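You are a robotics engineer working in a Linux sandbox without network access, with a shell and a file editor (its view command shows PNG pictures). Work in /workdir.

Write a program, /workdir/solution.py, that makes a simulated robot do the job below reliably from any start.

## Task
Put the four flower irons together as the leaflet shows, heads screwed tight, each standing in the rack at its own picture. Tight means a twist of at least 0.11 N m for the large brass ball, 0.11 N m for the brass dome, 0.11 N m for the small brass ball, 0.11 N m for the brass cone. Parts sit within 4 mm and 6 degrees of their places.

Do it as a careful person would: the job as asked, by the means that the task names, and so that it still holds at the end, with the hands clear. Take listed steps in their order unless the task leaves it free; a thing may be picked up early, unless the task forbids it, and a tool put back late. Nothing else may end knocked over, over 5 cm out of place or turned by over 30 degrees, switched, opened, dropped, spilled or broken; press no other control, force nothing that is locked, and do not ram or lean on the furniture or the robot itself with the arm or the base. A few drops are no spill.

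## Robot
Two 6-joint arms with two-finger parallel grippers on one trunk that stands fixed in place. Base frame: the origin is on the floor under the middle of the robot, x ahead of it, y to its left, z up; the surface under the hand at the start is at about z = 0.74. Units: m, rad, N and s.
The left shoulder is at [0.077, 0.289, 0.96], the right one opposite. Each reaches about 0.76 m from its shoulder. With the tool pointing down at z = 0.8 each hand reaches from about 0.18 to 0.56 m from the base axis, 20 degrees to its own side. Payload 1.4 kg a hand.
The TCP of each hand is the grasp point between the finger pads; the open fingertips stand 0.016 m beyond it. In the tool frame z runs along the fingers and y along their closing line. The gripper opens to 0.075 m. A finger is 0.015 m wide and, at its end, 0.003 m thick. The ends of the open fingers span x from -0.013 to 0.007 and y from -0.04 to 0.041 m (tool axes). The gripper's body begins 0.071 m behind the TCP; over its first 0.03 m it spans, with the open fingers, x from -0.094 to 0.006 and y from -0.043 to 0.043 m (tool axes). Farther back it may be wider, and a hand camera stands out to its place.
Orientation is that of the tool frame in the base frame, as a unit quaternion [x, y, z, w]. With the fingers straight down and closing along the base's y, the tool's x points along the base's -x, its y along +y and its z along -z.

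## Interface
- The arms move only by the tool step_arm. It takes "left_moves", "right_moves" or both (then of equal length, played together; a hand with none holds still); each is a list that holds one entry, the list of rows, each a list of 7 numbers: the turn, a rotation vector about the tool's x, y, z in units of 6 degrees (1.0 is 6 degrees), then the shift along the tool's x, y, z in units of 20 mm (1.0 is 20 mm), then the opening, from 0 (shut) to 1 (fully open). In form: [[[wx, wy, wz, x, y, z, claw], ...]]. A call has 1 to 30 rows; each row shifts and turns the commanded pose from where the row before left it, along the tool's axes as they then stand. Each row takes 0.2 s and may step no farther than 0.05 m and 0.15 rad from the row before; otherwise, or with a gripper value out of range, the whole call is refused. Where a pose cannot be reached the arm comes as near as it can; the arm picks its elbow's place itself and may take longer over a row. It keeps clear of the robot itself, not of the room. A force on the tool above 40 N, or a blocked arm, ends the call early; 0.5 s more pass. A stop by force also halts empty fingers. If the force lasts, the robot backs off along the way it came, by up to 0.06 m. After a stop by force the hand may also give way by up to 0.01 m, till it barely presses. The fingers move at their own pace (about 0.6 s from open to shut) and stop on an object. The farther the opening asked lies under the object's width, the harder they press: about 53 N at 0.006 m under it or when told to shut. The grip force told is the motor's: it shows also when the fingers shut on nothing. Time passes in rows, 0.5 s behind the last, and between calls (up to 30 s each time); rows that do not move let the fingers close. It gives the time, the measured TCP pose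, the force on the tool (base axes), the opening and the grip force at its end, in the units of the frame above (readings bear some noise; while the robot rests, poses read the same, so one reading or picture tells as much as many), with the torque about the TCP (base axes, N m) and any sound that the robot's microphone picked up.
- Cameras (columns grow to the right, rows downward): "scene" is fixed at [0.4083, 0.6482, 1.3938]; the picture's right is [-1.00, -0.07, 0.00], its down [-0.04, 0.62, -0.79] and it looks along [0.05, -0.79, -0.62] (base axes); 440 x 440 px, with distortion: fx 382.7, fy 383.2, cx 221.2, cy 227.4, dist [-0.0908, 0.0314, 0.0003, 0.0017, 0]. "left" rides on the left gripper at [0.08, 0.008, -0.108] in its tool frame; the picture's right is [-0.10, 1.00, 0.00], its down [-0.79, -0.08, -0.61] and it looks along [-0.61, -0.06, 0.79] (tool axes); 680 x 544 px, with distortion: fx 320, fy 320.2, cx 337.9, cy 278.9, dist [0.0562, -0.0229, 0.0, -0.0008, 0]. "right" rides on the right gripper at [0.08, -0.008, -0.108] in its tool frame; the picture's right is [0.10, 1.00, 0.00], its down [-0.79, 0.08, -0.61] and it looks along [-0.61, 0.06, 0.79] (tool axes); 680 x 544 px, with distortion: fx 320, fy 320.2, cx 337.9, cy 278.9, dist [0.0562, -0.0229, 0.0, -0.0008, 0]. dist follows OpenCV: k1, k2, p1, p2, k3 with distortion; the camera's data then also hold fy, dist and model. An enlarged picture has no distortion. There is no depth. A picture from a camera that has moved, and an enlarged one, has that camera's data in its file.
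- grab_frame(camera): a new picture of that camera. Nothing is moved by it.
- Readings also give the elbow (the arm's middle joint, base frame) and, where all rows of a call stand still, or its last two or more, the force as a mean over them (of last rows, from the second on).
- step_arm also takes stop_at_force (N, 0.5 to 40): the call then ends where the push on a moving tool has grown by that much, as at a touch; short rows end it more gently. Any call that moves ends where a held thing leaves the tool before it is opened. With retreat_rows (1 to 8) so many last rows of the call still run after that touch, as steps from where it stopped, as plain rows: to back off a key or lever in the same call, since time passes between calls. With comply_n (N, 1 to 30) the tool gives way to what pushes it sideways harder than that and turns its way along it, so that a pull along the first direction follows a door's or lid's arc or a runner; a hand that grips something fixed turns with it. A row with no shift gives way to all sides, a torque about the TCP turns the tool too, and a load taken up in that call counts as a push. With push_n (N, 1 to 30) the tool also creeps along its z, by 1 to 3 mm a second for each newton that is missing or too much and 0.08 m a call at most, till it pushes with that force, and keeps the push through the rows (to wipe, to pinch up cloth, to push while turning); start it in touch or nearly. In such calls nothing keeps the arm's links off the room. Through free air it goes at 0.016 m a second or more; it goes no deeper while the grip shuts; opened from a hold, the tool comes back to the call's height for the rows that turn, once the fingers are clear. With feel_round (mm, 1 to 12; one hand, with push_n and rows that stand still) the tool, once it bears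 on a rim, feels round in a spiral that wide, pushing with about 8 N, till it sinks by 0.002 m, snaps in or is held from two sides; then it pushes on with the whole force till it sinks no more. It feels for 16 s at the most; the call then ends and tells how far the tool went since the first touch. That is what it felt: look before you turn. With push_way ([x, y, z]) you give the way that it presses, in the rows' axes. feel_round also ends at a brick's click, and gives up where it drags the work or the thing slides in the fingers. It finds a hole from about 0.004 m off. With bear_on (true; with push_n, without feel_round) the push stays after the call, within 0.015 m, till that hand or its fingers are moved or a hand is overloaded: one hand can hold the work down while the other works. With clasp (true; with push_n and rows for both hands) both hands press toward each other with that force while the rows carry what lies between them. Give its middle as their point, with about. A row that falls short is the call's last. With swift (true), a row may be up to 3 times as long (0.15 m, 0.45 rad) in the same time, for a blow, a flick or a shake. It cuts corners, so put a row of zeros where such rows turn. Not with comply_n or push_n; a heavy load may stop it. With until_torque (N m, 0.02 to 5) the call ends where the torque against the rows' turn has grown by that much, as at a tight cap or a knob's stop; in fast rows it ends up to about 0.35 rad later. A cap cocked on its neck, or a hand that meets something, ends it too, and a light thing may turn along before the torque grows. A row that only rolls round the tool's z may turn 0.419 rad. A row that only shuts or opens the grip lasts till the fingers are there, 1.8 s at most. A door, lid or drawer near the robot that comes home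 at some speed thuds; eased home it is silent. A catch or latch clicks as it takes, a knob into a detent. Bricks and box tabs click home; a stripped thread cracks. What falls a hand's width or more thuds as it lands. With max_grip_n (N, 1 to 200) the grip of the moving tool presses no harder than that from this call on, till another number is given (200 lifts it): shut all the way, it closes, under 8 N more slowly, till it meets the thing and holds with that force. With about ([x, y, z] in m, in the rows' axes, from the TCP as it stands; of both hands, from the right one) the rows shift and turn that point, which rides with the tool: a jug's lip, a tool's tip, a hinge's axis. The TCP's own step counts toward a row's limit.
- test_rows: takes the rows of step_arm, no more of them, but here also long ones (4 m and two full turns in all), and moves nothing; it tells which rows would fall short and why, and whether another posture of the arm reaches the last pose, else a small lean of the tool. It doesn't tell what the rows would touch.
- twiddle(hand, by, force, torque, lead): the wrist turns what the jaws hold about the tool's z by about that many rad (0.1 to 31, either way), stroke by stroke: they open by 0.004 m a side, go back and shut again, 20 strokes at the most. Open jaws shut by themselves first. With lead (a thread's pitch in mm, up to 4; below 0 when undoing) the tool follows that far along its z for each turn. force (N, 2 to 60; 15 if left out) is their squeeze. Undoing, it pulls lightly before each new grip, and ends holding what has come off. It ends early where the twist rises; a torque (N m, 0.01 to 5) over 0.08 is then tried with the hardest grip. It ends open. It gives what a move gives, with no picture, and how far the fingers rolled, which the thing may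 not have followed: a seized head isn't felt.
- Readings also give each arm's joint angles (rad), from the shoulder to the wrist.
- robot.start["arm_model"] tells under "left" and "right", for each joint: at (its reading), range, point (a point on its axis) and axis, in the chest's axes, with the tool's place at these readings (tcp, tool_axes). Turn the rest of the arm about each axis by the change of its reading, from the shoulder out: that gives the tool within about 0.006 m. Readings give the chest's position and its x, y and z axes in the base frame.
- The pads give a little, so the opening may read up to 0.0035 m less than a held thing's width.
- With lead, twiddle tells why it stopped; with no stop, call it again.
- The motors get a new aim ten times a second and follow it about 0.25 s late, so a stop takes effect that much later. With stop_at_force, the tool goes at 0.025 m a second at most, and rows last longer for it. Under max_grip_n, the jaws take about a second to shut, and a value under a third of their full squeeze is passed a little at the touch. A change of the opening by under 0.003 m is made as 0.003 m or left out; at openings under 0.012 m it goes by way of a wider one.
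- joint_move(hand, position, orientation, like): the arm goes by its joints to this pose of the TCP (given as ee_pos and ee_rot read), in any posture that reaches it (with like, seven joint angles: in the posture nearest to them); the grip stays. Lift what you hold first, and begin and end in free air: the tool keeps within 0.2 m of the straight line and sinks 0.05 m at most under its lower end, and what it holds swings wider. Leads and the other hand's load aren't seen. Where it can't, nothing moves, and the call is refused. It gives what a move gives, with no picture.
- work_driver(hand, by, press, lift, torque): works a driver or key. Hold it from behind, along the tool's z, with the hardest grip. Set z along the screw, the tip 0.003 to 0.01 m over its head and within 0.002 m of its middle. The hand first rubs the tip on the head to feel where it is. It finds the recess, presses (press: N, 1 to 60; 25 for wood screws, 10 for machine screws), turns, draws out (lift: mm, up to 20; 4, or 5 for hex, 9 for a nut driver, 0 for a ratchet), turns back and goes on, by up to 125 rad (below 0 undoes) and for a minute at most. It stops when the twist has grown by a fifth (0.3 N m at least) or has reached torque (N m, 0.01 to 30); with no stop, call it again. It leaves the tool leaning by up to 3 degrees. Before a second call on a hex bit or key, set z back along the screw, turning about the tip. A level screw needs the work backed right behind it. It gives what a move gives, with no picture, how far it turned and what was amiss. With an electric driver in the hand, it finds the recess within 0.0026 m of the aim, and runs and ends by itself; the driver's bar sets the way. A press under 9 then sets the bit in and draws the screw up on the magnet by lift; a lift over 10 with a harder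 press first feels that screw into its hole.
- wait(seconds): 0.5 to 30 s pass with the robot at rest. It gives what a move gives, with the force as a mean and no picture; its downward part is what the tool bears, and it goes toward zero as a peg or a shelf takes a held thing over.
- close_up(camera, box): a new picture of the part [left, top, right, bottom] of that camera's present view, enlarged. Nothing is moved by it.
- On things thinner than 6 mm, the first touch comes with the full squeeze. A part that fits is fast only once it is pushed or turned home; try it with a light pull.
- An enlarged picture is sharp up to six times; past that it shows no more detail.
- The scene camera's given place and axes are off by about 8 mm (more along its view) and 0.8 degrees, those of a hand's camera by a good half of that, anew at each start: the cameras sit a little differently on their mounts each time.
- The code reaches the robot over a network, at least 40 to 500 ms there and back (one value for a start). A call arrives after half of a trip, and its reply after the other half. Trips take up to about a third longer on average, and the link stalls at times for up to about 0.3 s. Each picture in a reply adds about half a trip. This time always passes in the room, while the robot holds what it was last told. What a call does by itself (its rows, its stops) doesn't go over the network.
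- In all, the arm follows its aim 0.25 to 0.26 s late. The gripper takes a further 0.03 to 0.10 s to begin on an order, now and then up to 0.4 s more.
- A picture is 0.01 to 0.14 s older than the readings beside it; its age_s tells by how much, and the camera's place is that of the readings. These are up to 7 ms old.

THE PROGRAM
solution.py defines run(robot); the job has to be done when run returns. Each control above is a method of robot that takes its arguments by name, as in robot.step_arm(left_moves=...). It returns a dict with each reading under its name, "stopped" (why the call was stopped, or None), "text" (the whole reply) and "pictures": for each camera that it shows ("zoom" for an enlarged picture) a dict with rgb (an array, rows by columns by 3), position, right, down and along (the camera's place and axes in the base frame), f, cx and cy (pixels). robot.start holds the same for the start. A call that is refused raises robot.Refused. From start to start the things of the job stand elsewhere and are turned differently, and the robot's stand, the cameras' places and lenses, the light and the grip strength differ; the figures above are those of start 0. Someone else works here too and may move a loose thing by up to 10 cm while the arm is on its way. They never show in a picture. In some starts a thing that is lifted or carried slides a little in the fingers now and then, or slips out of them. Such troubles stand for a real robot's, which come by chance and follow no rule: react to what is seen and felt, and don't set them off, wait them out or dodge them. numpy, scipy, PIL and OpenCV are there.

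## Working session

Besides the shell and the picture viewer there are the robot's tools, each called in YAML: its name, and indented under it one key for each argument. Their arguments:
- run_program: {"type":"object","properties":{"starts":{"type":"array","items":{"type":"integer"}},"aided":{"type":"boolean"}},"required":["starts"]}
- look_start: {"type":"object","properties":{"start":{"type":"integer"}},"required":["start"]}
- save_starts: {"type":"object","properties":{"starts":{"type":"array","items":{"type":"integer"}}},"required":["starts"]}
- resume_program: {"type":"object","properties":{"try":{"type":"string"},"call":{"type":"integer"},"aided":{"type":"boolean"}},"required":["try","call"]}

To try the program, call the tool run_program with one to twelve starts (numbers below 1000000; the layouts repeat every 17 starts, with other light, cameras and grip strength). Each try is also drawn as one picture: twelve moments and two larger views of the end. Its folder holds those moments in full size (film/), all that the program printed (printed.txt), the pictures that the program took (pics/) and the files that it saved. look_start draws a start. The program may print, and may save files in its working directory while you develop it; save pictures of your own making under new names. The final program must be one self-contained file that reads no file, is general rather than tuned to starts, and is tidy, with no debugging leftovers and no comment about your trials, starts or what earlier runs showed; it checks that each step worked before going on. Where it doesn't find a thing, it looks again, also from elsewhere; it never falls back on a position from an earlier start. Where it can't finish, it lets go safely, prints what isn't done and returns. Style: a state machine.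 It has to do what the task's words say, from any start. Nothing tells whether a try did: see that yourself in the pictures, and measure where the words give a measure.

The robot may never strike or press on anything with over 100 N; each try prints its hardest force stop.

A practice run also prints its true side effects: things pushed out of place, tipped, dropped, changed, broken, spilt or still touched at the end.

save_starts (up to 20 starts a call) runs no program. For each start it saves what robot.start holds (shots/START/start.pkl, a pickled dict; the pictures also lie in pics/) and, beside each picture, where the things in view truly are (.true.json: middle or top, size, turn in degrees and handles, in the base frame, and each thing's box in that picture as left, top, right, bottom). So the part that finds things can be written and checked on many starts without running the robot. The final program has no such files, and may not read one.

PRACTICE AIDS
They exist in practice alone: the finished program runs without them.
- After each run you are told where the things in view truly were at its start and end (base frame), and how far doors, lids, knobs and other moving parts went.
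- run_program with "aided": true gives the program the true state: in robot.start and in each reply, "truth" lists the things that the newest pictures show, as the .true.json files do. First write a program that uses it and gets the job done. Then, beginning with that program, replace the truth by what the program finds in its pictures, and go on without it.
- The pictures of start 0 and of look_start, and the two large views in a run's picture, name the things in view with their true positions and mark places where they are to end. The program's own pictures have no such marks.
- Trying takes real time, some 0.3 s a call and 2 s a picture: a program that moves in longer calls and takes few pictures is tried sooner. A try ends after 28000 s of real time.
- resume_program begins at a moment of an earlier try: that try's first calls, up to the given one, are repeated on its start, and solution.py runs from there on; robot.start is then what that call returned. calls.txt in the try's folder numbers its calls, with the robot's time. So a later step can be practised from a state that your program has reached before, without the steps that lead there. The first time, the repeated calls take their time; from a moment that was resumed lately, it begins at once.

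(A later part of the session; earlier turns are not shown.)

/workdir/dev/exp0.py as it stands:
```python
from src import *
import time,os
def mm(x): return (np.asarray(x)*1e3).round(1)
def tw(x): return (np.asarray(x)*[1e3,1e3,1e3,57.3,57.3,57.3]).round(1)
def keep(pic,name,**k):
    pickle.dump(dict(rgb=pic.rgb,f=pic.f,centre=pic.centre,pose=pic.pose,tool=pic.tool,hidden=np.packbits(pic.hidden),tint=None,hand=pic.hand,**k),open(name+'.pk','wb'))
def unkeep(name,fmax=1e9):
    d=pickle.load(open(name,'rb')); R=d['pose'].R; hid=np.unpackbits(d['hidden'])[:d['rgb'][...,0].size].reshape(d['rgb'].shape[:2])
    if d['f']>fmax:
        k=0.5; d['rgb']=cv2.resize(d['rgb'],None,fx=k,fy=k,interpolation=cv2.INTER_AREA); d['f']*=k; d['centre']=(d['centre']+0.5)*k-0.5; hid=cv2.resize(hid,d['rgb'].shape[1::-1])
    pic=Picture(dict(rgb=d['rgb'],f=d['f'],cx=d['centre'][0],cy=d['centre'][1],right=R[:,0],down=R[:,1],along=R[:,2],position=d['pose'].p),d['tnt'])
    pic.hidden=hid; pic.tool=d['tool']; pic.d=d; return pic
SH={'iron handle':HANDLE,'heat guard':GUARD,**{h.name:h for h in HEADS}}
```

```bash
cd /workdir; cat src/j_job.py; cat solution.py; cat dev/harness.py
```

```text
# ---------------------------------------------------------------- the job

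class State(Enum):
    CALIBRATE = auto()
    SURVEY = auto()
    CHOOSE = auto()
    PICK = auto()
    SCREW = auto()
    PLACE = auto()
    INSPECT = auto()
    RECOVER = auto()
    LET_GO = auto()
    DONE = auto()


class Job:
    """The state machine. Each state is a method that returns the next state; trouble leads to RECOVER."""

    ATTEMPTS = 8

    def __init__(self, robot):
        self.bench = Bench(robot)
        self.finder = Finder(self.bench)
        self.handling = Handling(self.finder)
        self.step, self.setbacks = "set up", Counter()
        self.planner = self.move = self.lost_at = None
        self.calibrated = self.inspected = False

    def run(self, state=State.CALIBRATE):
        while state is not State.DONE:
            try:
                state = getattr(self, state.name.lower())()
            except Trouble as trouble:
                print(f"{self.step}: {trouble}")
                self.setbacks[self.step] += 1
                self.inspected = False
                if state is State.LET_GO:
                    break
                state = State.RECOVER if self.setbacks[self.step] < self.ATTEMPTS else State.LET_GO
        print("Not done: " + "; ".join(self.undone()) if self.undone() else "All four irons stand in the rack.")

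    @property
    def carrier(self):
        return next((arm for arm in self.bench.arms if arm.load), None)

    def holes(self):
        return [Seat.in_rack(self.bench.rack, hole) for hole in range(len(HEADS))]

    def lose(self, thing):
        """Have a thing searched for anew, beginning where it was last."""
        self.lost_at = thing.middle
        self.bench.forget(thing)

    def undone(self):
        if not self.calibrated:
            return ["everything"]
        faults = []
        for hole, shape in zip(self.holes(), HEADS):
            iron = hole.occupant
            if not iron:
                faults.append(f"no iron stands at the picture of the {shape.name}")
            elif not Seat.on_shaft(iron, GUARD).occupant:
                faults.append(f"the iron for the {shape.name} has no guard")
            elif not (iron.head and iron.head.tight):
                faults.append(f"the {shape.name} is not screwed tight")
        return faults

    def next_step(self):
        """The leaflet's first open step: its name, the things that could serve, their grips and their seat."""
        holes = self.holes()
        for shape in (HANDLE, GUARD):
            seats = holes if shape is HANDLE else [Seat.on_shaft(hole.occupant, GUARD) for hole in holes]
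            parts = [thing for thing in self.bench.all_of(shape) if not thing.bearer]
            empty = [seat for seat in seats if not seat.occupant]
            if empty:
                seat = max(empty, key=lambda one: sum(norm(one.pose.p - part.middle) for part in parts))
                return f"{shape.name} for the {HEADS[seats.index(seat)].name}", parts, shape.grips, seat
        for hole, shape in zip(holes, HEADS):
            iron = hole.occupant
            if not iron.head:
                return f"setting the {shape.name} on", self.bench.all_of(shape), shape.grips, Seat.on_shaft(iron, shape)
            if not iron.head.tight:
                return f"screwing the {shape.name} tight", [iron], IRON_GRIPS, hole
        return None

    def calibrate(self):
        bench = self.bench
        self.finder.locate_rack()
        votes = 0
        for arm in bench.arms:
            bench.park(bench.other(arm))
            votes += self.finder.calibrate(arm)
        if votes < 0:
            bench.calibration.turn_rack()
            bench.rack.put(None, bench.calibration.rack())
        self.calibrated = True
        return State.SURVEY

    def survey(self):
        self.finder.survey(self.lost_at)
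        return State.CHOOSE

    def choose(self):
        for arm in self.bench.arms:
            self.bench.park(arm)
        step = self.next_step()
        if not step:
            return State.DONE if self.inspected else State.INSPECT
        self.step, things, grips, seat = step
        if not things:
            raise Trouble("the part is not to be found")
        leeway = 2 * MM + min(self.setbacks[self.step], 3) * MM
        self.planner = Planner(self.bench, things[0].shape, grips, seat, leeway)
        self.move, self.inspected = self.planner.taking(things), False
        return State.PICK

    def pick(self):
        move, grips = self.move, self.planner.grips
        for _ in range(4):
            arm, thing = move.arm, move.thing
            if np.isinf(move.cost):
                self.lose(thing)
                raise Trouble(f"no grip brings the {thing.shape.name} to its seat")
            self.handling.approach(move, grips)
            pose = self.finder.find_again(arm, thing)
            if not thing.bearer:
                if not pose:
                    self.lose(thing)
                    raise Trouble(f"the {thing.shape.name} is no longer where it lay")
                self.finder.note(thing, pose)
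                move = self.planner.taking([thing], arm)
            elif not pose:
                raise Trouble("the iron is no longer where it stood")
            tool = move.tool.shifted(flat(pose.at(thing.shape.middle) - thing.middle))
            miss = backed(tool).minus(arm.pose)
            if move.arm is arm and np.isfinite(move.cost) and norm(miss[:3]) < 0.02 and norm(miss[3:]) < 16 * DEG:
                depth = self.planner.seat.depth if thing.bearer else 0
                self.handling.grasp(arm, thing, pose, tool, grips)
                self.handling.lift(arm, depth + Planner.HOVER)
                return State.SCREW if grips is IRON_GRIPS else State.PLACE
        raise Trouble(f"the hand does not get at the {move.thing.shape.name}")

    def screw(self):
        Screwing(self.finder, self.carrier).run()
        return State.PLACE

    def place(self):
        move = self.planner.leaving(self.carrier, self.planner.seat.bearer in self.bench.things)
        if np.isinf(move.cost):
            raise Trouble(f"there is no place for the {move.thing.shape.name}")
        if move.place:
            self.handling.set_down(move)
            self.setbacks[self.step] += 1
        else:
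            self.handling.mount(move, self.planner.seat)
        return State.CHOOSE if self.setbacks[self.step] < self.ATTEMPTS else State.LET_GO

    def inspect(self):
        """Check the rack and all that should be in it; search for what turns out to be missing."""
        self.finder.check_rack()
        for hole, shape in zip(self.holes(), HEADS):
            if self.finder.check_seat(hole, HANDLE):
                self.finder.check_iron(hole.occupant, shape)
        self.inspected = True
        if self.carrier:
            iron = self.carrier.load
            return State.SCREW if self.planner.grips is IRON_GRIPS and iron.head else State.PLACE
        return State.SURVEY if self.finder.missing() else State.CHOOSE

    def recover(self):
        self.bench.regain()
        for arm in sorted(self.bench.arms, key=lambda one: bool(one.load)):
            if arm.load:
                arm.shut(arm.load.shape.grips.force)
                if not arm.holds(arm.load.shape.grips.width):
                    self.lose(arm.load)
            self.handling.withdraw(arm)
        return State.INSPECT if self.calibrated else State.CALIBRATE

    def let_go(self):
        """Give up: leave what is held on the table, and take the hands away."""
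        self.recover()
        if self.carrier:
            self.handling.set_down(self.planner.leaving(self.carrier, False))
        for arm in self.bench.arms:
            self.bench.park(arm)
        return State.DONE


def run(robot):
    Job(robot).run()
import sys; sys.path.insert(0,'/workdir/dev')
from harness import *
def run(robot):
    N=[0]
    def stop(s,n):
        N[0]+=n=='recover'
        return N[0]>=5
    main(robot,stop=stop)
"""dev harness: runs the src program with logging patched in"""
import sys; sys.path.insert(0,'/workdir/dev')
import src
from exp0 import *
import traceback
LOG=[None]; T0=time.time(); ST={'n':0,'truth':None,'t':0,'pic':0,'job':None,'ov':0}
def say(*a):
    if LOG[0] is None: LOG[0]=open('log.txt','w')
    print('%4d %6.1f'%(ST['n'],ST['t']),*a,file=LOG[0],flush=True)
def wrap_method(cls,name):
    def deco(f):
        old=getattr(cls,name)
        def new(self,*a,**k): return f(old,self,*a,**k)
        setattr(cls,name,new); return f
    return deco
@wrap_method(Link,'call')
def _(old,s,name,**k):
    r=old(s,name,**k); ST['n']+=1; ST['t']=r.get('time_s',ST['t'])
    if r.get('truth'):
        ST['truth']=r['truth']
    if name not in('grab_frame','close_up'):
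        extra=[l for l in r['text'].split('\n') if not l.startswith(('left_','right_','chest','time_s','left joints','right joints','truth'))]
        if extra: say('  #',name,[x[:200] for x in extra])
    return r
def small(im,w=340): return cv2.resize(im,(w,int(w*im.shape[0]/im.shape[1])),interpolation=cv2.INTER_AREA)
@wrap_method(Arm,'develop')
def _(old,s,data):
    p=old(s,data); p.n=ST['n']; p.tnt=s.tint; p.wid=s.width
    if ST.get('keep'): pickle.dump(dict(jpg=cv2.imencode('.png',p.rgb)[1],f=p.f,centre=p.centre,pose=p.pose,tool=p.tool,hidden=np.packbits(p.hidden),hand=p.hand,tnt=s.tint,joints=p.joints,swing=p.swing,truth=ST['truth']),open('p%04d.pk'%p.n,'wb'))
    return p
@wrap_method(Finder,'sight')
def _(old,s,arm,picture,shape,guess,doubt,thing=None,tries=1500):
    F=old(s,arm,picture,shape,guess,doubt,thing,tries); ST['ov']+=1
    mid=lambda P:P@Pose(p=shape.middle)
    d=mid(F.pose).minus(mid(guess)); d[3:]=rotvec(turning(guess.axis,F.pose.axis)) if shape is not RACK else d[3:]
    say('    fit#%d %s %s sup %.2f seen %.2f'%(ST['ov'],arm.name[0],shape.name,F.support,F.seen),tw(d))
    if ST.get('overlays',True):
        im=overlay(picture,[(shape,F.pose)],in_front=s.bench.screens(arm,picture.pose.p,guess.at(shape.middle),[thing]))
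        cv2.putText(im,'%d %s %.2f'%(ST['ov'],shape.name,F.support),(5,530),0,0.8,(0,255,255),2)
        cv2.imwrite('f%04d.jpg'%ST['ov'],im,[cv2.IMWRITE_JPEG_QUALITY,85])
    return F
def describe(t):
    P=t.pose; return '%s mid %s tilt %.0f head %.0f'%(t.shape.name,mm(t.middle),angle_between(P.axis,UP)/DEG,heading(P.axis)/DEG)
CONST={**{('s',x.name):x for x in [RACK,HANDLE,GUARD,*HEADS]},**{('g',x.name):x.grips for x in [HANDLE,GUARD,*HEADS]},('g','iron'):IRON_GRIPS}
class Pk(pickle.Pickler):
    def persistent_id(s,o):
        for k,v in CONST.items():
            if o is v: return k
class Unpk(pickle.Unpickler):
    def persistent_load(s,k): return CONST[tuple(k)]
def save_state(job,name,**extra):
    link=job.bench.arms[0].link; r=link.robot; link.robot=None; link.readings.pop('pictures',None)
    with open(name,'wb') as f: Pk(f).dump((job,dict(n=ST['n'],ov=ST['ov'],ALL=dict(ALL),**extra)))
    link.robot=r
def load_state(name,robot=None):
    job,d=Unpk(open(name,'rb')).load(); ST['n']=d['n']; ST['ov']=d['ov']; ALL.update(d['ALL'])
    for t in job.bench.things: t.turned=getattr(t,'turned',0.0)
    if job.planner and not hasattr(job.planner.seat,'inside'): job.planner.seat.inside=0.0055
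    job.bench.link=job.bench.arms[0].link; job.bench.link.halted=getattr(job.bench.link,'halted',False)
    if robot:
        link=job.bench.arms[0].link; link.robot=robot; link.readings.update({k:v for k,v in robot.start.items() if k!='pictures'})
    return job,d

ALL={}
_old_call=Link.call
def _call(s,name,**k):
    r=_old_call(s,name,**k); note_truth(r.get('truth')); return r
Link.call=_call
def note_truth(T):
    for t in T or []:
        if t['name'] in SH or t['name']=='iron rack': ALL[(t['name'],round(t['centre'][0],2),round(t['centre'][1],2))]=t
def gauge(b):
    t=[t for t in ALL.values() if t['name']=='iron rack'][0]; P=b.rack.pose
    return P@Pose(spin(2,t['yaw']*DEG),t['centre'][:2]+[0.74]).inv()
def check_things(b):
    G=gauge(b); say('gauge',tw(G.minus(Pose())))
    for x in b.things[1:]:
        c=[t for t in ALL.values() if SH.get(t['name']) is x.shape]
        t=min(c,key=lambda t:norm(G.at(t['centre'])-x.middle))
        say('CHECK',describe(x),'err',mm(x.middle-G.at(t['centre'])),'true tilt',t['tilt'],'yaw',t['yaw'])


class Stop(Exception): pass
def frc(a): return 'F',np.round(a.reading('force'),1),'T',np.round(a.reading('torque'),2),'w %.1f'%(a.width*1e3)
def state_wrapper(name):
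    @wrap_method(Job,name)
    def _(old,s):
        ST['job']=s
        if name in('choose','screw','place','recover') and s.calibrated: save_state(s,'s%04d_%s.pkl'%(ST['n'],name),state=name.upper())
        say('STATE',name,'|',s.step,'| real %.0f'%(time.time()-T0))
        if ST.get('stop') and ST['stop'](s,name): raise Stop()
        try: r=old(s)
        except Trouble as e:
            say('TROUBLE',e,[(f.name,f.lineno) for f in traceback.extract_tb(e.__traceback__) if '/src/' in f.filename]); raise
        if name=='survey' and ALL:
            try: check_things(s.bench)
            except Exception as e: say('check failed',e)
        if name=='choose' and r is State.PICK: say('  plan',s.step,show_move(s.move))
        return r
for _n in State.__members__:
    if _n!='DONE': state_wrapper(_n.lower())
def show_move(m):
    h=m.thing.pose.inv()@m.tool
    return '%s cost %.1f %s tool %s tilt %.0f az %.0f place %s'%(m.arm.name,m.cost,describe(m.thing),mm(m.tool.p),angle_between(m.tool.axis,-UP)/DEG,heading(m.tool.axis)/DEG,m.place and mm(m.place.p))
def held(t): return 'foot %s slant %.1f side %.1f'%(mm(t.offset.p),angle_between(t.offset.axis,-UP)/DEG,np.arcsin(t.offset.axis[1])/DEG)
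@wrap_method(Planner,'leaving')
def _(old,s,*a):
    m=old(s,*a); say('  leaving',show_move(m)); return m
@wrap_method(Arm,'settle')
def _(old,s,goal,*a,**k):
    b=goal.minus(s.pose); r=old(s,goal,*a,**k); say('   settle',s.name[0],tw(b),'->',tw(goal.minus(s.pose)),*frc(s)); return r
@wrap_method(Arm,'nudge')
def _(old,s,goal,*a,**k):
    P=s.pose; r=old(s,goal,*a,**k); say('    nudge',s.name[0],'want',tw(goal.minus(P)),'got',tw(s.pose.minus(P)),*frc(s)[:2]); return r
@wrap_method(Arm,'glide')
def _(old,s,goal,*a,**k):
    P=s.pose; r=old(s,goal,*a,**k); say('    glide',s.name[0],'want',tw(goal.minus(P)),'miss',tw(goal.minus(s.pose)),*frc(s)[:2]); return r
@wrap_method(Arm,'shut')
def _(old,s,f):
    r=old(s,f); say('   shut',s.name[0],'%.0f'%f,'got',s.reading('gripper_force'),*frc(s)); return r
@wrap_method(Arm,'sweep')
def _(old,s,c):
    r=old(s,c); say('   sweep',s.name[0],len(c),'to',mm(s.pose.p),'miss',tw(s.errors.pose(c[-1]).minus(s.pose))); return r
@wrap_method(Finder,'in_hand')
def _(old,s,arm,*a):
    r=old(s,arm,*a); say('   in hand',held(arm.load)); return r
def true_of(shape,near):
    c=[t for t in ST['truth'] or [] if SH.get(t['name']) is shape or (shape is RACK and t['name']=='iron rack')]
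    return min(c,key=lambda t:norm(t['centre']-near),default=None)
@wrap_method(Finder,'measure')
def _(old,s,thing,seat):
    o,C,t=old(s,thing,seat); a,b=true_of(thing.shape,thing.middle),true_of(seat.bearer.shape,seat.bearer.middle); x=''
    if a and b:
        ref=np.array(b['centre'])+(spin(2,b['yaw']*DEG)@seat.point*[1,1,0] if seat.bearer.shape is RACK else 0)
        x='true mid-axis %s z %.1f tilt %s base tilt %s'%(mm(a['centre']-ref)[:2],a['centre'][2]*1e3,a['tilt'],b['tilt'])
    say('  MEASURE',mm(o),'sd',mm(np.sqrt(np.diag(C))),'tilt',(t/DEG).round(1)[:2],x); return o,C,t
for _c,_ns in((Handling,'approach grasp lift release set_down watch line_up lead_in mount withdraw'),(Screwing,'hold_up lean turn_tight'),(Finder,'check_rack check_seat find_again')):
    for _n in _ns.split():
        def _mk(n):
            @wrap_method(_c,n)
            def _(old,s,*a,**k):
                say(' >',n); return old(s,*a,**k)
        _mk(_n)
@wrap_method(Screwing,'look')
def _(old,s,doubt):
    P=s.spot; got=[]; z=s.screwer.zoom
    s.screwer.zoom=lambda *a:(got.append(z(*a)),got[-1])[1]
    try: old(s,doubt)
    finally:
        del s.screwer.zoom; ST['ov']+=1
        if got and ST.get('overlays',True): cv2.imwrite('f%04d.jpg'%ST['ov'],overlay(got[0],[(s.head.shape,s.spot)]))
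    a,b=true_of(s.head.shape,s.spot.p),true_of(HANDLE,s.iron.middle)
    say('   look#%d'%ST['ov'],'moved',mm(P.local(s.spot.p)),'true',a and (a['centre'],a['tilt'],a['yaw']),b and (b['centre'],b['tilt'],b['yaw']),a and b and 'dist %.1f'%(1e3*norm(np.array(a['centre'])-b['centre'])))
@wrap_method(Screwing,'twist')
def _(old,s):
    first=s.torque(); r=old(s)
    say('  TWIST %.3f first %.3f'%(r,first),'turn %.0f sum %.0f'%(s.stance[0]/DEG,s.head.turned/DEG),'scr %.3f hold %.3f'%(s.spot.axis@s.screwer.reading('torque'),-s.spot.axis@s.holder.reading('torque')),*frc(s.screwer)[:2],'w %.1f'%(s.screwer.width*1e3))
    return r
def main(robot,resume=None,**flags):
    ST.update(flags,record=True)
    try:
        if robot.start['time_s']>1: resume=find_pickle(robot)
        if resume:
            job,d=load_state(resume,robot); job.run(State[d['state']])
        else: Job(robot).run()
    except Stop: say('stopped')
    except Exception: say(traceback.format_exc()); print(traceback.format_exc())
    say('END real %.0f'%(time.time()-T0))
def find_pickle(robot):
    t=robot.start['time_s']
    if ST.get('pickle'): return ST['pickle']
    for lg in sorted(glob.glob('/workdir/runs/*/log.txt'),reverse=True):
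        for l in open(lg):
            w=l.split()
            if len(w)>3 and w[2]=='STATE' and -0.3<t-float(w[1])<6:
                f=os.path.dirname(lg)+'/s%04d_%s.pkl'%(int(w[0]),w[3])
                if os.path.exists(f):
                    r=Unpk(open(f,'rb')).load()[0].bench.arms[0].link.readings
                    if all(norm(np.array(r[k])-robot.start[k])<0.004 for k in('left_ee_pos','right_ee_pos') if k in robot.start): print('resumed',f); return f
    raise Exception('no pickle at %s'%t)
_fit=src.fit
def _rec(shape,guess,cov,pictures,in_front=(),tries=1500):
    F=_fit(shape,guess,cov,pictures,in_front,tries); p=pictures[0]
    if ST.get('record') and hasattr(p,'tnt') and not isinstance(shape,Fingers):
        with open('fits.pkl','ab') as f: Pk(f).dump(dict(shape=shape,guess=guess,cov=cov,front=in_front,tries=tries,n=p.n,ov=ST['ov']+1,told=p.told,f=p.f,centre=p.centre,pose=p.pose,tool=p.tool,tint=p.tnt,width=p.wid,hand=p.hand,out=F.pose,support=F.support,step=ST['job'].step))
    return F
src.fit=_rec
def load_fits(run):
    out=[]
    with open('/workdir/runs/%s/fits.pkl'%run,'rb') as f:
        while True:
            try: out.append(Unpk(f).load())
            except EOFError: break
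    idx={}
    for j in glob.glob('/workdir/runs/%s/pics/*.json'%run):
        d=json.load(open(j)); idx[(*d['position'],d['f'],d['cx'])]=j[:-4]+'png'
    for d in out: d['file']=idx.get((*d['told'].p,d['f'],d['centre'][0])); d['run']=run
    return out
def fit_picture(d):
    p=loadpic(d['file'],d['tint']); p.pose,p.tool=d['pose'],d['tool']; p.hidden|=Fingers(d['width']).shadow(p,p.tool); return p
```

```bash
cd /workdir; cat src/i_handling.py; ls runs | tail -20
```

```text
# ---------------------------------------------------------------- handling parts

class Handling:
    """Takes parts, puts them down and leads them into their seats."""

    def __init__(self, finder):
        self.finder, self.bench = finder, finder.bench

    def approach(self, move, grips):
        self.bench.park(self.bench.other(move.arm))
        move.arm.open(grips.opening)
        self.bench.travel(move.arm, backed(move.tool))

    def grasp(self, arm, thing, pose, tool, grips):
        """Shut the fingers on a thing that was seen at this pose."""
        arm.glide(tool)
        if arm.settle(tool) > 4 * MM:
            raise Trouble(f"the fingers do not get round the {thing.shape.name}")
        held = arm.pose.inv() @ pose
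        arm.shut(grips.force)
        if not arm.holds(grips.width):
            raise Trouble(f"the fingers missed the {thing.shape.name}")
        thing.put(arm, arm.pose @ along(held.p * [1, 0, 1], held.axis * [1, 0, 1]))
        arm.weight = sum(part.shape.weight for part in thing.family())

    def lift(self, arm, height):
        goal = arm.pose.shifted(UP * height)
        arm.glide(goal, 0.004)
        if arm.settle(goal, 5 * MM) > 8 * MM:
            raise Trouble(f"the {arm.load.shape.name} does not come free")
        self.finder.in_hand(arm)

    def release(self, arm, bearer, pose):
        """Let what bears the load take its weight, open the fingers and draw them back."""
        thing = arm.load
        arm.bear(0)
        arm.open(thing.shape.grips.opening)
        thing.put(bearer, pose)
        arm.glide(backed(arm.pose))

    def set_down(self, move):
        arm, thing = move.arm, move.thing
        self.bench.park(self.bench.other(arm))
        self.bench.travel(arm, move.tool.shifted(UP * Planner.HOVER))
        self.finder.in_hand(arm)
        pose = move.tool @ thing.offset
        goal = move.tool.shifted(UP * (TABLE_Z - pose.p[2] - thing.shape.lowest(angle_between(pose.axis, UP))))
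        arm.glide(goal, 0.004)
        arm.settle(goal, 2 * MM, 2)
        self.release(arm, None, thing.pose)

    def watch(self, arm, thing, seat):
        """Bring the free hand's camera to where it sees the seat's mouth across the carrying hand's view."""
        mouth, carrier = seat.bearer.pose.at(seat.mouth), thing.bearer
        own = unit(flat(mouth - (carrier.pose @ carrier.lens).p))
        slope = 0.65 if seat.bearer is self.bench.rack else 0.3

        def worth(cameras):
            way = mouth - cameras.p
            across = np.abs(unit(way * [1, 1, 0]) @ np.cross(UP, own))
            return (3 * across - 6 * np.maximum(np.linalg.norm(way, axis=1), 0.22) - 2 * np.abs(unit(way)[:, 2] + slope)
                    + 0.4 * arm.sees(cameras, thing.ends)[:, 1])

        in_rack = seat.bearer is self.bench.rack
        self.bench.go_look(arm, worth, np.array([thing.pose.p, mouth, mouth + UP * (0.05 if in_rack else -0.06)]),
                           thing.family() + ([seat.bearer] if in_rack else seat.bearer.family()))

    def line_up(self, arm, seat):
        """Bring the carried part's foot just over the mouth, in measured steps; gives its offset from the mouth."""
        for _ in range(10):
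            offset, _, tilt = self.finder.measure(arm.load, seat)
            height, far = offset[2], offset[2] > 11 * MM
            if not far and norm(offset[:2]) < 0.6 * seat.catch:
                return offset
            if height < 0.8 * MM:
                arm.nudge(arm.pose.shifted(UP * (7 * MM - height)))
            else:
                level = max(height - 11 * MM, 6 * MM) if far else max(height - 2 * MM, 3.5 * MM)
                upright = rot(tilt * (norm(tilt) > (1.5 if far else 4) * DEG))
                arm.nudge(arm.pose.turned(upright, arm.load.pose.p).shifted(UP * level - offset))
        raise Trouble(f"the {arm.load.shape.name} does not come over its seat")

    def lead_in(self, arm, seat):
        """Lower the foot into the mouth and give its height there. On the rim it sticks, and is lifted to go aside."""
        deep = min(seat.depth + 2 * MM, seat.inside + 3 * MM)
        for _ in range(3):
            offset, push = self.line_up(arm, seat), deep
            arm.nudge(arm.pose.shifted(-UP * push - offset))
            for left in range(6, -1, -1):
                offset = self.finder.measure(arm.load, seat)[0]
                aside, height = norm(offset[:2]), offset[2]
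                if height < -seat.inside and aside < 4 * MM or height < 2 * MM - seat.depth and aside < 1.6 * MM:
                    return height
                if aside > 4 * MM or not left:
                    break
                if (aside < 1.3 * MM or height < -4.3 * MM) and push < deep + 8 * MM:
                    arm.nudge(arm.pose.shifted(-UP * 5 * MM - flat(offset)))
                    push += 5 * MM
                else:
                    arm.nudge(arm.pose.shifted(UP * (push + 4 * MM) - 0.8 * flat(offset)))
                    arm.nudge(arm.pose.shifted(-UP * (deep + 4 * MM)))
                    push = deep
            arm.nudge(arm.pose.shifted(UP * (push + 9 * MM)))
        raise Trouble(f"the {arm.load.shape.name} does not find its seat")

    @staticmethod
    def lower(arm, way):
        """Let the load down this far, or till it rests on something."""
        command, bottom = arm.pose.p[2], arm.pose.p[2] - way
        while arm.pose.p[2] > bottom + 3 * MM:
            step = min(arm.pose.p[2] - bottom, 15 * MM)
            arm.nudge(arm.pose.shifted(-UP * step))
            command -= step
            if arm.pose.p[2] - command > 10 * MM:
                return arm.nudge(arm.pose.shifted(UP * (arm.pose.p[2] - command - 5 * MM)))

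    def mount(self, move, seat):
        arm, thing, other = move.arm, move.thing, self.bench.other(move.arm)
        self.bench.park(other)
        self.bench.travel(arm, move.tool.shifted(UP * (seat.depth + Planner.HOVER)))
        self.finder.in_hand(arm)
        self.watch(other, thing, seat)
        height = self.lead_in(arm, seat)
        self.lower(arm, height + seat.depth)
        self.release(arm, seat.bearer, seat.pose)
        offset, doubt, _ = self.finder.measure(thing, seat)
        miss = offset + UP * seat.depth
        if miss @ np.linalg.solve(doubt + np.eye(3) * MM ** 2, miss) > 12:
            raise Trouble(f"the {thing.shape.name} is not in its seat")

    def withdraw(self, arm):
        """After trouble: let go of all but a load, and get the hand into free air."""
        if not arm.load:
            arm.weight = 0.0
            arm.open(max(arm.claw * Arm.OPEN, arm.width + 0.014 * (arm.claw == 0)))
        for _ in range(4):
            if Space(self.bench, arm).clearance(arm.q[None], arm.width, loaded=True)[0] > 0.01:
                return
            arm.glide(arm.pose.shifted(UP * 0.02) if arm.load else backed(arm.pose, 0.025), 0.005)


class Screwing:
    """One hand holds an iron up over the table while the other turns its head tight.

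    A twisted handle swings square to the fingers that pinch it, so it is leant that way first, and back after.
    """

    SQUARE, CARRY, TIP, SWING = 91 * DEG, 67 * DEG, 12 * DEG, np.array([35, -115]) * DEG
    LIGHT, FREE_RUN = 15, 6 * np.pi
    FRICTION, RESISTS, TIGHT = 0.02, 0.06, 0.16

    def __init__(self, finder, holder):
        self.finder, self.bench, self.holder, self.iron = finder, finder.bench, holder, holder.load
        self.screwer, self.head = self.bench.other(holder), holder.load.head
        self.width = self.head.shape.grips.width
        self.firm = 0.75 / self.width
        self.spot = self.stance = None

    def hold_up(self):
        side = self.screwer.side
        foot = np.array([0.34, 0.06 * side, 0.79])
        lean = rot(11 * DEG * np.cross(UP, unit(flat(self.screwer.chain.base - foot))))
        tool = Pose(lean @ spin(2, 48 * DEG * side), foot) @ IRON_GRIPS.tools[1, 0]
        tools = stack([tool.shifted(UP * rise) for rise in (0, 0.008, 0.016, 0.024)])
        self.bench.park(self.screwer)
        gaps = Space(self.bench, self.holder).clearance(self.holder.errors.solve(tools)[0], self.holder.width, True)
        self.bench.travel(self.holder, tools[np.minimum(gaps, 0.018).argmax()])
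        self.holder.shut(200)

    def slant(self):
        return angle_between(self.holder.pose.axis, -self.iron.pose.axis)

    def expect(self, place=None):
        """Take the head's axes from the holding hand: x away from that hand, z along the iron."""
        self.finder.in_hand(self.holder)
        axis = self.iron.pose.axis
        ahead = unit(np.cross(self.holder.pose.R[:, 1], axis))
        self.spot = Pose(np.c_[ahead, np.cross(axis, ahead), axis], self.head.pose.p if place is None else place)

    def look(self, doubt):
        """Find the head as the screwing hand's camera has it."""
        shape = self.head.shape
        picture = self.screwer.zoom(self.spot.at([shape.middle]), 0.035 + 2 * doubt)
        for slack in (doubt, 2.5 * doubt):
            found = fit(shape, self.spot, spread(slack, 0.5 * DEG), [picture], tries=3000)
            if found.seen > 0.4:
                self.spot = self.spot.shifted(found.pose.at(shape.middle) - self.spot.at(shape.middle))
                return
        raise Trouble(f"the {shape.name} is not seen on its iron")

    def crank(self, spot, stance):
        """The screwing hand's pose: turned about the iron, tipped away from the other hand, raised over the head."""
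        turn, tip, rise = stance
        return (spot @ Pose(spin(1, tip), UP * (self.head.shape.band + rise))
                @ Pose(hand_axes(turn * self.screwer.side, 0), -7 * MM * UP))

    def swing(self, end, turn, tip=0.0, rise=0.0, pace=0.13):
        """Carry the screwing hand to a new stance, as the head goes from its spot to an end."""
        stances = np.linspace(self.stance, (turn, tip, rise), 30)
        self.screwer.follow([self.crank(self.spot.towards(end, share), stance)
                             for share, stance in zip(np.linspace(0, 1, 30), stances)], 0.01, pace)
        self.stance = stances[-1]

    def pinch(self, force):
        self.look(2.5 * MM)
        self.screwer.settle(self.crank(self.spot, self.stance), 1.2 * MM, 2)
        self.screwer.shut(force)
        if not self.screwer.holds(self.width):
            raise Trouble(f"the fingers missed the {self.head.shape.name}")

    def lean(self, slant, force):
        """Swing the iron in the holding hand's loosened fingers to this slant, by its head."""
        pivot = self.spot.at(self.head.pose.local(self.holder.pose.at([0, 0, 0.012])) * UP)
        end = self.spot.turned(rot(self.spot.R[:, 1] * (slant - self.slant())), pivot)
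        self.pinch(force)
        self.holder.shut(12)
        self.swing(end.shifted(-end.axis * MM), 0, self.TIP, pace=0.05)
        self.screwer.settle(self.crank(end, self.stance), 1.5 * MM, 3)
        self.holder.shut(200)
        self.iron.put(self.holder, self.iron.pose.turned(end.R @ self.spot.R.T, self.holder.pose.at([0, 0, 0.012])))
        self.screwer.open(self.width + 0.02)
        self.spot = end

    def torque(self):
        """The torque between the two hands about the iron's axis, less what the wrist's friction adds to it."""
        torque = np.array(self.screwer.reading("torque")) - self.holder.reading("torque")
        return torque @ self.spot.axis / 2 - self.FRICTION

    def twist(self):
        """The twist that the head bears; where it seems to resist, as the mean of some further readings."""
        if self.torque() < self.RESISTS:
            return self.torque()
        torques = []
        for _ in range(4):
            self.bench.link.call("wait", seconds=0.5)
            torques.append(self.torque())
        return np.mean(torques)

    def stroke(self, line, force):
        """Turn the head on, in steps that shorten toward its seat, till it is tight or slips; gives the last twist."""
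        turn, last = self.SWING[::self.screwer.side]
        self.swing(self.spot, turn)
        self.pinch(force)
        if norm(line.local(self.spot.p)[:2]) > 9 * MM:
            raise Trouble("the iron has slid in the fingers")
        step, twist, resisted = 10 * DEG, 0.0, 0
        while abs(last - turn) > DEG and twist < self.TIGHT and resisted < 5:
            step = min(step if self.head.turned > self.FREE_RUN else 75 * DEG, abs(last - turn))
            turn, end = turn - step * self.screwer.side, line.shifted(line.axis * line.local(self.spot.p)[2])
            self.head.turned += step
            self.swing(end, turn)
            self.spot, twist = end, self.twist()
            resisted += twist > self.RESISTS
            step = (10 if twist > self.RESISTS else 30) * DEG
        self.screwer.open(self.width + 0.02)
        return twist

    def turn_tight(self):
        """Screw the head on with a light grip, then tighten it with a grip that slips before the thread suffers."""
        self.look(2.5 * MM)
        line, force = self.spot, self.LIGHT
        for _ in range(24):
            force = max(force, self.firm) if self.head.turned > self.FREE_RUN else force
            twist = self.stroke(line, force)
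            if twist >= self.TIGHT:
                self.head.tight, self.head.offset = True, Pose(p=UP * Handle.THREAD_END)
                return self.swing(self.spot, 0, self.TIP)
            if twist > self.RESISTS:
                force *= 1.15
        raise Trouble(f"the {self.head.shape.name} does not come tight")

    def reach_head(self):
        """Bring the screwing hand's open fingers round the head, from above."""
        self.expect()
        tip = self.TIP * (self.slant() < 80 * DEG)
        self.stance = (-70 * DEG, tip, 0.045)
        self.screwer.open(self.width + 0.02)
        self.bench.travel(self.screwer, self.crank(self.spot, self.stance))
        self.look(5 * MM)
        self.swing(self.spot, 0, tip, 0.025)
        self.look(3 * MM)
        self.swing(self.spot, 0, self.TIP)

    def run(self):
        if self.head.tight and abs(self.slant() - self.CARRY) < 8 * DEG:
            return
        self.hold_up()
        self.reach_head()
        if not self.head.tight:
            if abs(self.slant() - self.SQUARE) > 6 * DEG:
                self.lean(self.SQUARE, self.LIGHT)
                self.expect(self.spot.p)
            self.turn_tight()
            self.expect(self.spot.p)
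        self.lean(self.CARRY, self.firm)
        self.swing(self.spot, 0, self.TIP, 0.045)
        self.holder.shut(HANDLE.grips.force)
        self.finder.in_hand(self.holder)
029_start3
030_start3
031_start3
032_start3
033_start21
033_start23
034_start21
034_start23
035_start18
035_start23
035_start29
035_start32
036_start18
036_start23
036_start24
036_start25
036_start26
036_start27
036_start28
036_start31
```

```bash
cd /workdir; awk '$1>=340 && $1<=400' runs/036_start28/log.txt | cut -c1-220 | head -120
```

```text
 340  531.0     fit#257 l guard sup 0.96 seen 0.88 [ 1.3 -2.  -0.1  0.1  0.3  0. ]
 340  531.0     fit#258 l handle sup 0.93 seen 0.34 [ 1.2 -1.3 -1.   1.   0.6  0. ]
 341  531.0     fit#259 r guard sup 0.97 seen 0.93 [ 0.8 -1.2  0.4 -0.1  0.   0. ]
 341  531.0     fit#260 r handle sup 0.90 seen 0.39 [ 0.6 -0.9 -0.1 -0.1  0.1  0. ]
 341  531.0   MEASURE [ -0.3  -0.7 -39.1] sd [0.1 0.1 0.1] tilt [ 0.  -0.2] true mid-axis [0. 0.] z 869.0 tilt 0 base tilt 0
 341  531.0 STATE choose | guard for the brass cone | real 477
 342  536.6    sweep l 1 to [290.7 357.7 984.6] miss [-0.7  2.3  5.4  0.4 -0.2  0.6]
 343  540.1    sweep r 1 to [ 292.6 -359.4  989.2] miss [-2.5 -0.6  0.8  0.1  0.2 -0.2]
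 343  540.1   plan guard for the small brass ball right cost 2.4 guard mid [255.5 -12.7 756.3] tilt 0 head -84 tool [254.9 -15.3 767.3] tilt 40 az 76 place None
 343  540.1 STATE pick | guard for the small brass ball | real 480
 343  540.1  > approach
 345  545.4    sweep r 1 to [250.5 -29.5 799.3] miss [ 0.4 -2.2 -1.4 -0.1  0.   0.5]
 345  545.4  > find_again
 346  545.4     fit#261 r guard sup 0.82 seen 1.00 [-0.3  1.4  0.7 -0.3  0.1  0. ]
 346  545.4     fit#262 r guard sup 0.83 seen 1.00 [ 1.6 10.5 -4.   0.1  0.1  0. ]
 346  545.4  > grasp
 347  548.4     glide r want [  4.5  15.5 -31.2  -0.4   0.1   7.6] miss [0.5 0.6 2.  0.1 0.1 0.1] F [-1.  -0.5  1.5]
 348  549.7     nudge r want [0.5 0.6 2.  0.1 0.1 0.1] got [-0.1  1.1  1.2 -0.   0.6  0.2] F [-1.   0.6 -1.3]
 348  549.7    settle r [0.5 0.6 2.  0.1 0.1 0.1] -> [ 0.6 -0.5  0.8  0.1 -0.5 -0.2] F [-1.   0.6 -1.3] T [ 0.01 -0.02 -0.05] w 26.1
 349  551.5    shut r 30 got 26.3 F [0.8 1.3 0.4] T [-0.02  0.03  0.  ] w 10.6
 349  551.5  > lift
 350  554.1     glide r want [ 0.  0. 22.  0.  0.  0.] miss [ 0.2  0.4  1.1  0.  -0.   0. ] F [ 1.   0.2 -1.8]
 350  554.1    settle r [ 0.2  0.4  1.1  0.  -0.   0. ] -> [ 0.2  0.4  1.1  0.  -0.   0. ] F [ 1.   0.2 -1.8] T [-0.01 -0.03  0.02] w 10.6
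 351  554.1     fit#263 r guard sup 0.93 seen 0.75 [-0.3 -0.6 -0.9  0.3 -0.4 -0. ]
 351  554.1    in hand foot [16.8  0.1 22.7] slant 39.5 side 0.4
 351  554.1 STATE place | guard for the small brass ball | real 490
 351  554.1   leaving right cost 1.7 guard mid [255.  -11.6 778. ] tilt 0 head -105 tool [569.1  -4.6 880. ] tilt 40 az 28 place None
 351  554.1  > mount
 352  559.3    sweep r 2 to [565.1  -2.1 943.7] miss [ 4.  -2.5 -2.  -0.1  0.  -0.7]
 353  559.3     fit#264 r guard sup 0.94 seen 0.74 [-0.1 -0.   0.  -0.1  0.1  0. ]
 353  559.3    in hand foot [16.9  0.1 22.5] slant 39.6 side 0.5
 353  559.3  > watch
 354  564.4    sweep l 1 to [438.8 109.9 946.4] miss [-0.1 -3.3  0.9 -0.2  0.3 -0.4]
 354  564.4  > lead_in
 354  564.4  > line_up
 355  564.4     fit#265 r guard sup 0.88 seen 0.72 [ 0.1  0.  -0.1  0.1  0.  -0. ]
 355  564.4    in hand foot [16.9  0.1 22.7] slant 39.6 side 0.4
 355  564.4     fit#266 r handle sup 0.86 seen 0.68 [ 0.8 -1.2 -0.   0.4 -0.8  0. ]
 356  564.4     fit#267 l guard sup 0.78 seen 0.63 [ 0.4 -0.7  0.7 -0.2  0.2  0. ]
 356  564.4     fit#268 l handle sup 0.91 seen 0.67 [ 0.3 -1.2  0.7 -1.3 -0.3  0. ]
 356  564.4   MEASURE [-4.6  3.6 24.9] sd [0.1 0.1 0.1] tilt [ 0.  -0.1] true mid-axis [-5.  4.] z 933.0 tilt 0 base tilt 0
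 357  567.5     nudge r want [  4.6  -3.6 -11.    0.    0.    0. ] got [  5.5  -1.6 -10.2   0.   -0.   -0.4] F [-0.7 -0.4  0.4]
 358  567.5     fit#269 r guard sup 0.94 seen 0.72 [-0.  -0.   0.   0.1  0.1  0. ]
 358  567.5    in hand foot [16.9  0.1 22.6] slant 39.6 side 0.3
 358  567.5     fit#270 r handle sup 0.85 seen 0.68 [ 0.4 -1.2  0.4  0.6 -0.9  0. ]
 359  567.5     fit#271 l guard sup 0.90 seen 0.62 [ 0.7 -1.1  0.3 -0.2 -0.2 -0. ]
 359  567.5     fit#272 l handle sup 0.90 seen 0.66 [ 0.5 -1.2  0.6 -1.2 -0.2  0. ]
 359  567.5   MEASURE [ 1.   2.  14.5] sd [0.1 0.1 0.1] tilt [-0.1 -0. ] true mid-axis [1. 2.] z 923.0 tilt 0 base tilt 0
 360  569.7     nudge r want [-1.  -2.  -8.5  0.   0.   0. ] got [ -1.1  -2.9 -12.9  -0.1   0.2   0.3] F [-0.6  0.3 -1.3]
 361  569.7     fit#273 r guard sup 0.90 seen 0.73 [-0.  0.  0. -0. -0. -0.]
 361  569.7    in hand foot [16.9  0.1 22.6] slant 39.6 side 0.3
 361  569.7     fit#274 r handle sup 0.88 seen 0.55 [ 0.2 -1.   0.7 -0.1  0.   0. ]
 362  569.7     fit#275 l guard sup 0.91 seen 0.63 [ 1.1 -1.9 -0.5 -0.5  0.2  0. ]
 362  569.7     fit#276 l handle sup 0.89 seen 0.60 [ 0.1 -0.5  0.8 -0.1  0.4  0. ]
 362  569.7   MEASURE [-0.2 -1.4  0.6] sd [0.1 0.1 0.1] tilt [ 0.2 -0.4] true mid-axis [ 0. -1.] z 909.0 tilt 0 base tilt 0
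 363  572.5     nudge r want [0.  0.  6.4 0.  0.  0. ] got [ 0.3 -0.2  8.8  0.1 -0.1 -0. ] F [-2.7 -1.1 -1.4]
 364  572.5     fit#277 r guard sup 0.90 seen 0.73 [ 0.1  0.  -0.  -0.   0.   0. ]
 364  572.5    in hand foot [16.9  0.1 22.7] slant 39.7 side 0.3
 364  572.5     fit#278 r handle sup 0.86 seen 0.68 [ 0.5 -0.7  0.4  0.6 -0.8  0. ]
 365  572.5     fit#279 l guard sup 0.89 seen 0.62 [ 0.8 -1.   0.  -0.4 -0.1  0. ]
 365  572.5     fit#280 l handle sup 0.89 seen 0.66 [ 0.4 -0.8  0.7 -1.4 -0.3  0. ]
 365  572.5   MEASURE [ 0.3 -1.5 10.1] sd [0.1 0.1 0.1] tilt [ 0.1 -0.2] true mid-axis [ 0. -1.] z 918.0 tilt 0 base tilt 0
 366  574.8     nudge r want [-0.3  1.5 -2.   0.   0.   0. ] got [ 1.4  0.  -0.2  0.1 -0.1 -0.4] F [-2.3 -1.8 -0.2]
 367  574.8     fit#281 r guard sup 0.86 seen 0.72 [-0.  -0.   0.   0.1 -0.  -0. ]
 367  574.8    in hand foot [16.9  0.2 22.7] slant 39.6 side 0.2
 367  574.8     fit#282 r handle sup 0.88 seen 0.68 [ 0.7 -1.   0.3  0.5 -0.8  0. ]
 368  574.8     fit#283 l guard sup 0.88 seen 0.60 [ 0.5 -0.4  0.2 -0.5 -0.   0. ]
 368  574.8     fit#284 l handle sup 0.87 seen 0.66 [ 0.4 -0.8  0.8 -1.4 -0.3  0. ]
 368  574.8   MEASURE [ 1.6 -1.1  9.9] sd [0.1 0.1 0.1] tilt [-0.1 -0.1] true mid-axis [ 2. -1.] z 918.0 tilt 0 base tilt 0
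 369  577.0     nudge r want [-1.6  1.1 -2.   0.   0.   0. ] got [ 0.1  0.3 -3.3  0.1 -0.   0.1] F [ 2.6  1.3 -0.3]
 370  577.0     fit#285 r guard sup 0.88 seen 0.73 [-0.  -0.   0.  -0.1  0.1  0. ]
 370  577.0    in hand foot [16.9  0.2 22.6] slant 39.7 side 0.2
 370  577.0     fit#286 r handle sup 0.86 seen 0.60 [ 0.4 -0.9  0.6  0.1  0.   0. ]
 371  577.0     fit#287 l guard sup 0.90 seen 0.61 [ 0.7 -0.8 -0.1 -0.4 -0.   0. ]
 371  577.0     fit#288 l handle sup 0.85 seen 0.67 [ 0.5 -0.7  0.8 -1.4 -0.3  0. ]
 371  577.0   MEASURE [ 1.7 -1.   6.4] sd [0.1 0.1 0.1] tilt [-0.2 -0.1] true mid-axis [ 2. -1.] z 915.0 tilt 0 base tilt 0
 372  579.1     nudge r want [-1.7  1.  -2.   0.   0.   0. ] got [-1.9 -0.2 -3.3 -0.1  0.3  0.1] F [10.8  6.1  2. ]
 373  579.1     fit#289 r guard sup 0.91 seen 0.74 [-0.1  0.  -0.  -0.  -0.1 -0. ]
 373  579.1    in hand foot [16.9  0.2 22.6] slant 39.6 side 0.3
 373  579.1     fit#290 r handle sup 0.87 seen 0.57 [ 0.9 -0.7  1.6  0.1 -0.   0. ]
 374  579.1     fit#291 l guard sup 0.92 seen 0.62 [ 0.6 -1.8 -1.5 -0.7  0.2  0. ]
 374  579.1     fit#292 l handle sup 0.90 seen 0.61 [ 0.3 -0.4  0.9 -0.1  0.3  0. ]
 374  579.1   MEASURE [-0.9 -1.5  1.5] sd [0.1 0.1 0.1] tilt [ 0.1 -0.4] true mid-axis [-1. -1.] z 910.0 tilt 1 base tilt 0
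 375  581.1     nudge r want [0.9 1.5 2.  0.  0.  0. ] got [-1.3  2.2  1.2 -0.2 -0.1 -0.3] F [-6.8 -5.8 -3.3]
 376  581.1     fit#293 r guard sup 0.92 seen 0.72 [ 0.  -0.   0.   0.1  0.1 -0. ]
 376  581.1    in hand foot [16.9  0.2 22.6] slant 39.6 side 0.2
 376  581.1     fit#294 r handle sup 0.89 seen 0.57 [ 0.5 -1.2  0.6  0.  -0.1  0. ]
 377  581.1     fit#295 l guard sup 0.88 seen 0.62 [ 0.8 -0.9 -0.  -0.4  0.   0. ]
 377  581.1     fit#296 l handle sup 0.89 seen 0.60 [ 0.4 -0.3  0.9 -0.1  0.3  0. ]
 377  581.1   MEASURE [-1.6  1.   3.9] sd [0.1 0.1 0.1] tilt [ 0.1 -0.3] true mid-axis [-2.  1.] z 913.0 tilt 0 base tilt 0
 378  583.1     nudge r want [ 1.6 -1.  -0.4  0.   0.   0. ] got [ 0.2  1.3  0.8  0.2 -0.1  0.3] F [-4.  -2.2 -0.5]
 379  583.1     fit#297 r guard sup 0.94 seen 0.72 [ 0.   0.  -0.  -0.1  0.   0. ]
 379  583.1    in hand foot [16.9  0.2 22.6] slant 39.7 side 0.3
 379  583.1     fit#298 r handle sup 0.88 seen 0.58 [-0.  -0.4  0.3 -0.   0.1  0. ]
 380  583.1     fit#299 l guard sup 0.91 seen 0.61 [ 1.  -1.7  0.3 -0.3  0.1  0. ]
 380  583.1     fit#300 l handle sup 0.92 seen 0.61 [ 0.3 -0.2  0.9 -0.   0.3  0. ]
 380  583.1   MEASURE [-1.1  1.5  5. ] sd [0.1 0.1 0.1] tilt [ 0.  -0.3] true mid-axis [-1.  2.] z 914.0 tilt 0 base tilt 0
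 381  585.2     nudge r want [ 1.1 -1.5 -1.5  0.   0.   0. ] got [ 1.3 -0.3 -0.2  0.  -0.2  0. ] F [-0.5 -0.1 -0.4]
 382  585.2     fit#301 r guard sup 0.93 seen 0.72 [-0.   0.   0.   0.  -0.1 -0. ]
 382  585.2    in hand foot [16.9  0.2 22.6] slant 39.6 side 0.3
 382  585.2     fit#302 r handle sup 0.92 seen 0.59 [ 0.2 -0.8  0.3  0.   0.   0. ]
 383  585.2     fit#303 l guard sup 0.88 seen 0.60 [ 0.8 -1.6  0.3 -0.4  0.2  0. ]
 383  585.2     fit#304 l handle sup 0.89 seen 0.61 [ 0.2 -0.5  1.  -0.1  0.3  0. ]
 383  585.2   MEASURE [0.2 1.7 4.8] sd [0.1 0.1 0.1] tilt [-0. -0.] true mid-axis [0. 2.] z 913.0 tilt 0 base tilt 0
 384  587.4     nudge r want [-0.2 -1.7 -1.3  0.   0.   0. ] got [ 0.7 -1.  -0.1  0.1 -0.   0.4] F [9.  6.1 1.8]
 384  587.4 TROUBLE the guard does not come over its seat [('place', 157), ('mount', 125), ('lead_in', 89), ('line_up', 83)]
 384  587.4 STATE recover | guard for the small brass ball | real 538
 384  587.4  > withdraw
 386  589.6    shut r 30 got 28.5 F [2.6 2.  0.3] T [-0.04  0.01 -0.07] w 10.6
 386  589.6  > withdraw
 387  591.6     glide r want [ 0.  0. 20.  0.  0.  0.] miss [-0.3  0.2  0.   0.1 -0.1 -0.1] F [-4.1 -1.  -2. ]
 387  591.6 STATE inspect | guard for the small brass ball | real 541
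 387  591.6  > check_rack
 388  595.8    sweep l 1 to [489.6  79.3 932.1] miss [-1.3 -1.   0.2  0.2  0.1 -0.1]
 389  595.8     fit#305 l rack sup 0.99 seen 0.35 [-0.2 -0.2 -0.2  0.  -0.1  0.2]
 389  595.8  > check_seat
 390  595.8     fit#306 l handle sup 0.95 seen 0.39 [ 1.5  0.1 -1.1 -0.4  1.5  0. ]
 390  595.8  > check_seat
 391  595.8     fit#307 l guard sup 0.96 seen 0.92 [ 1.4 -0.2  0.3 -0.   0.2  0. ]
 391  595.8  > check_seat
```

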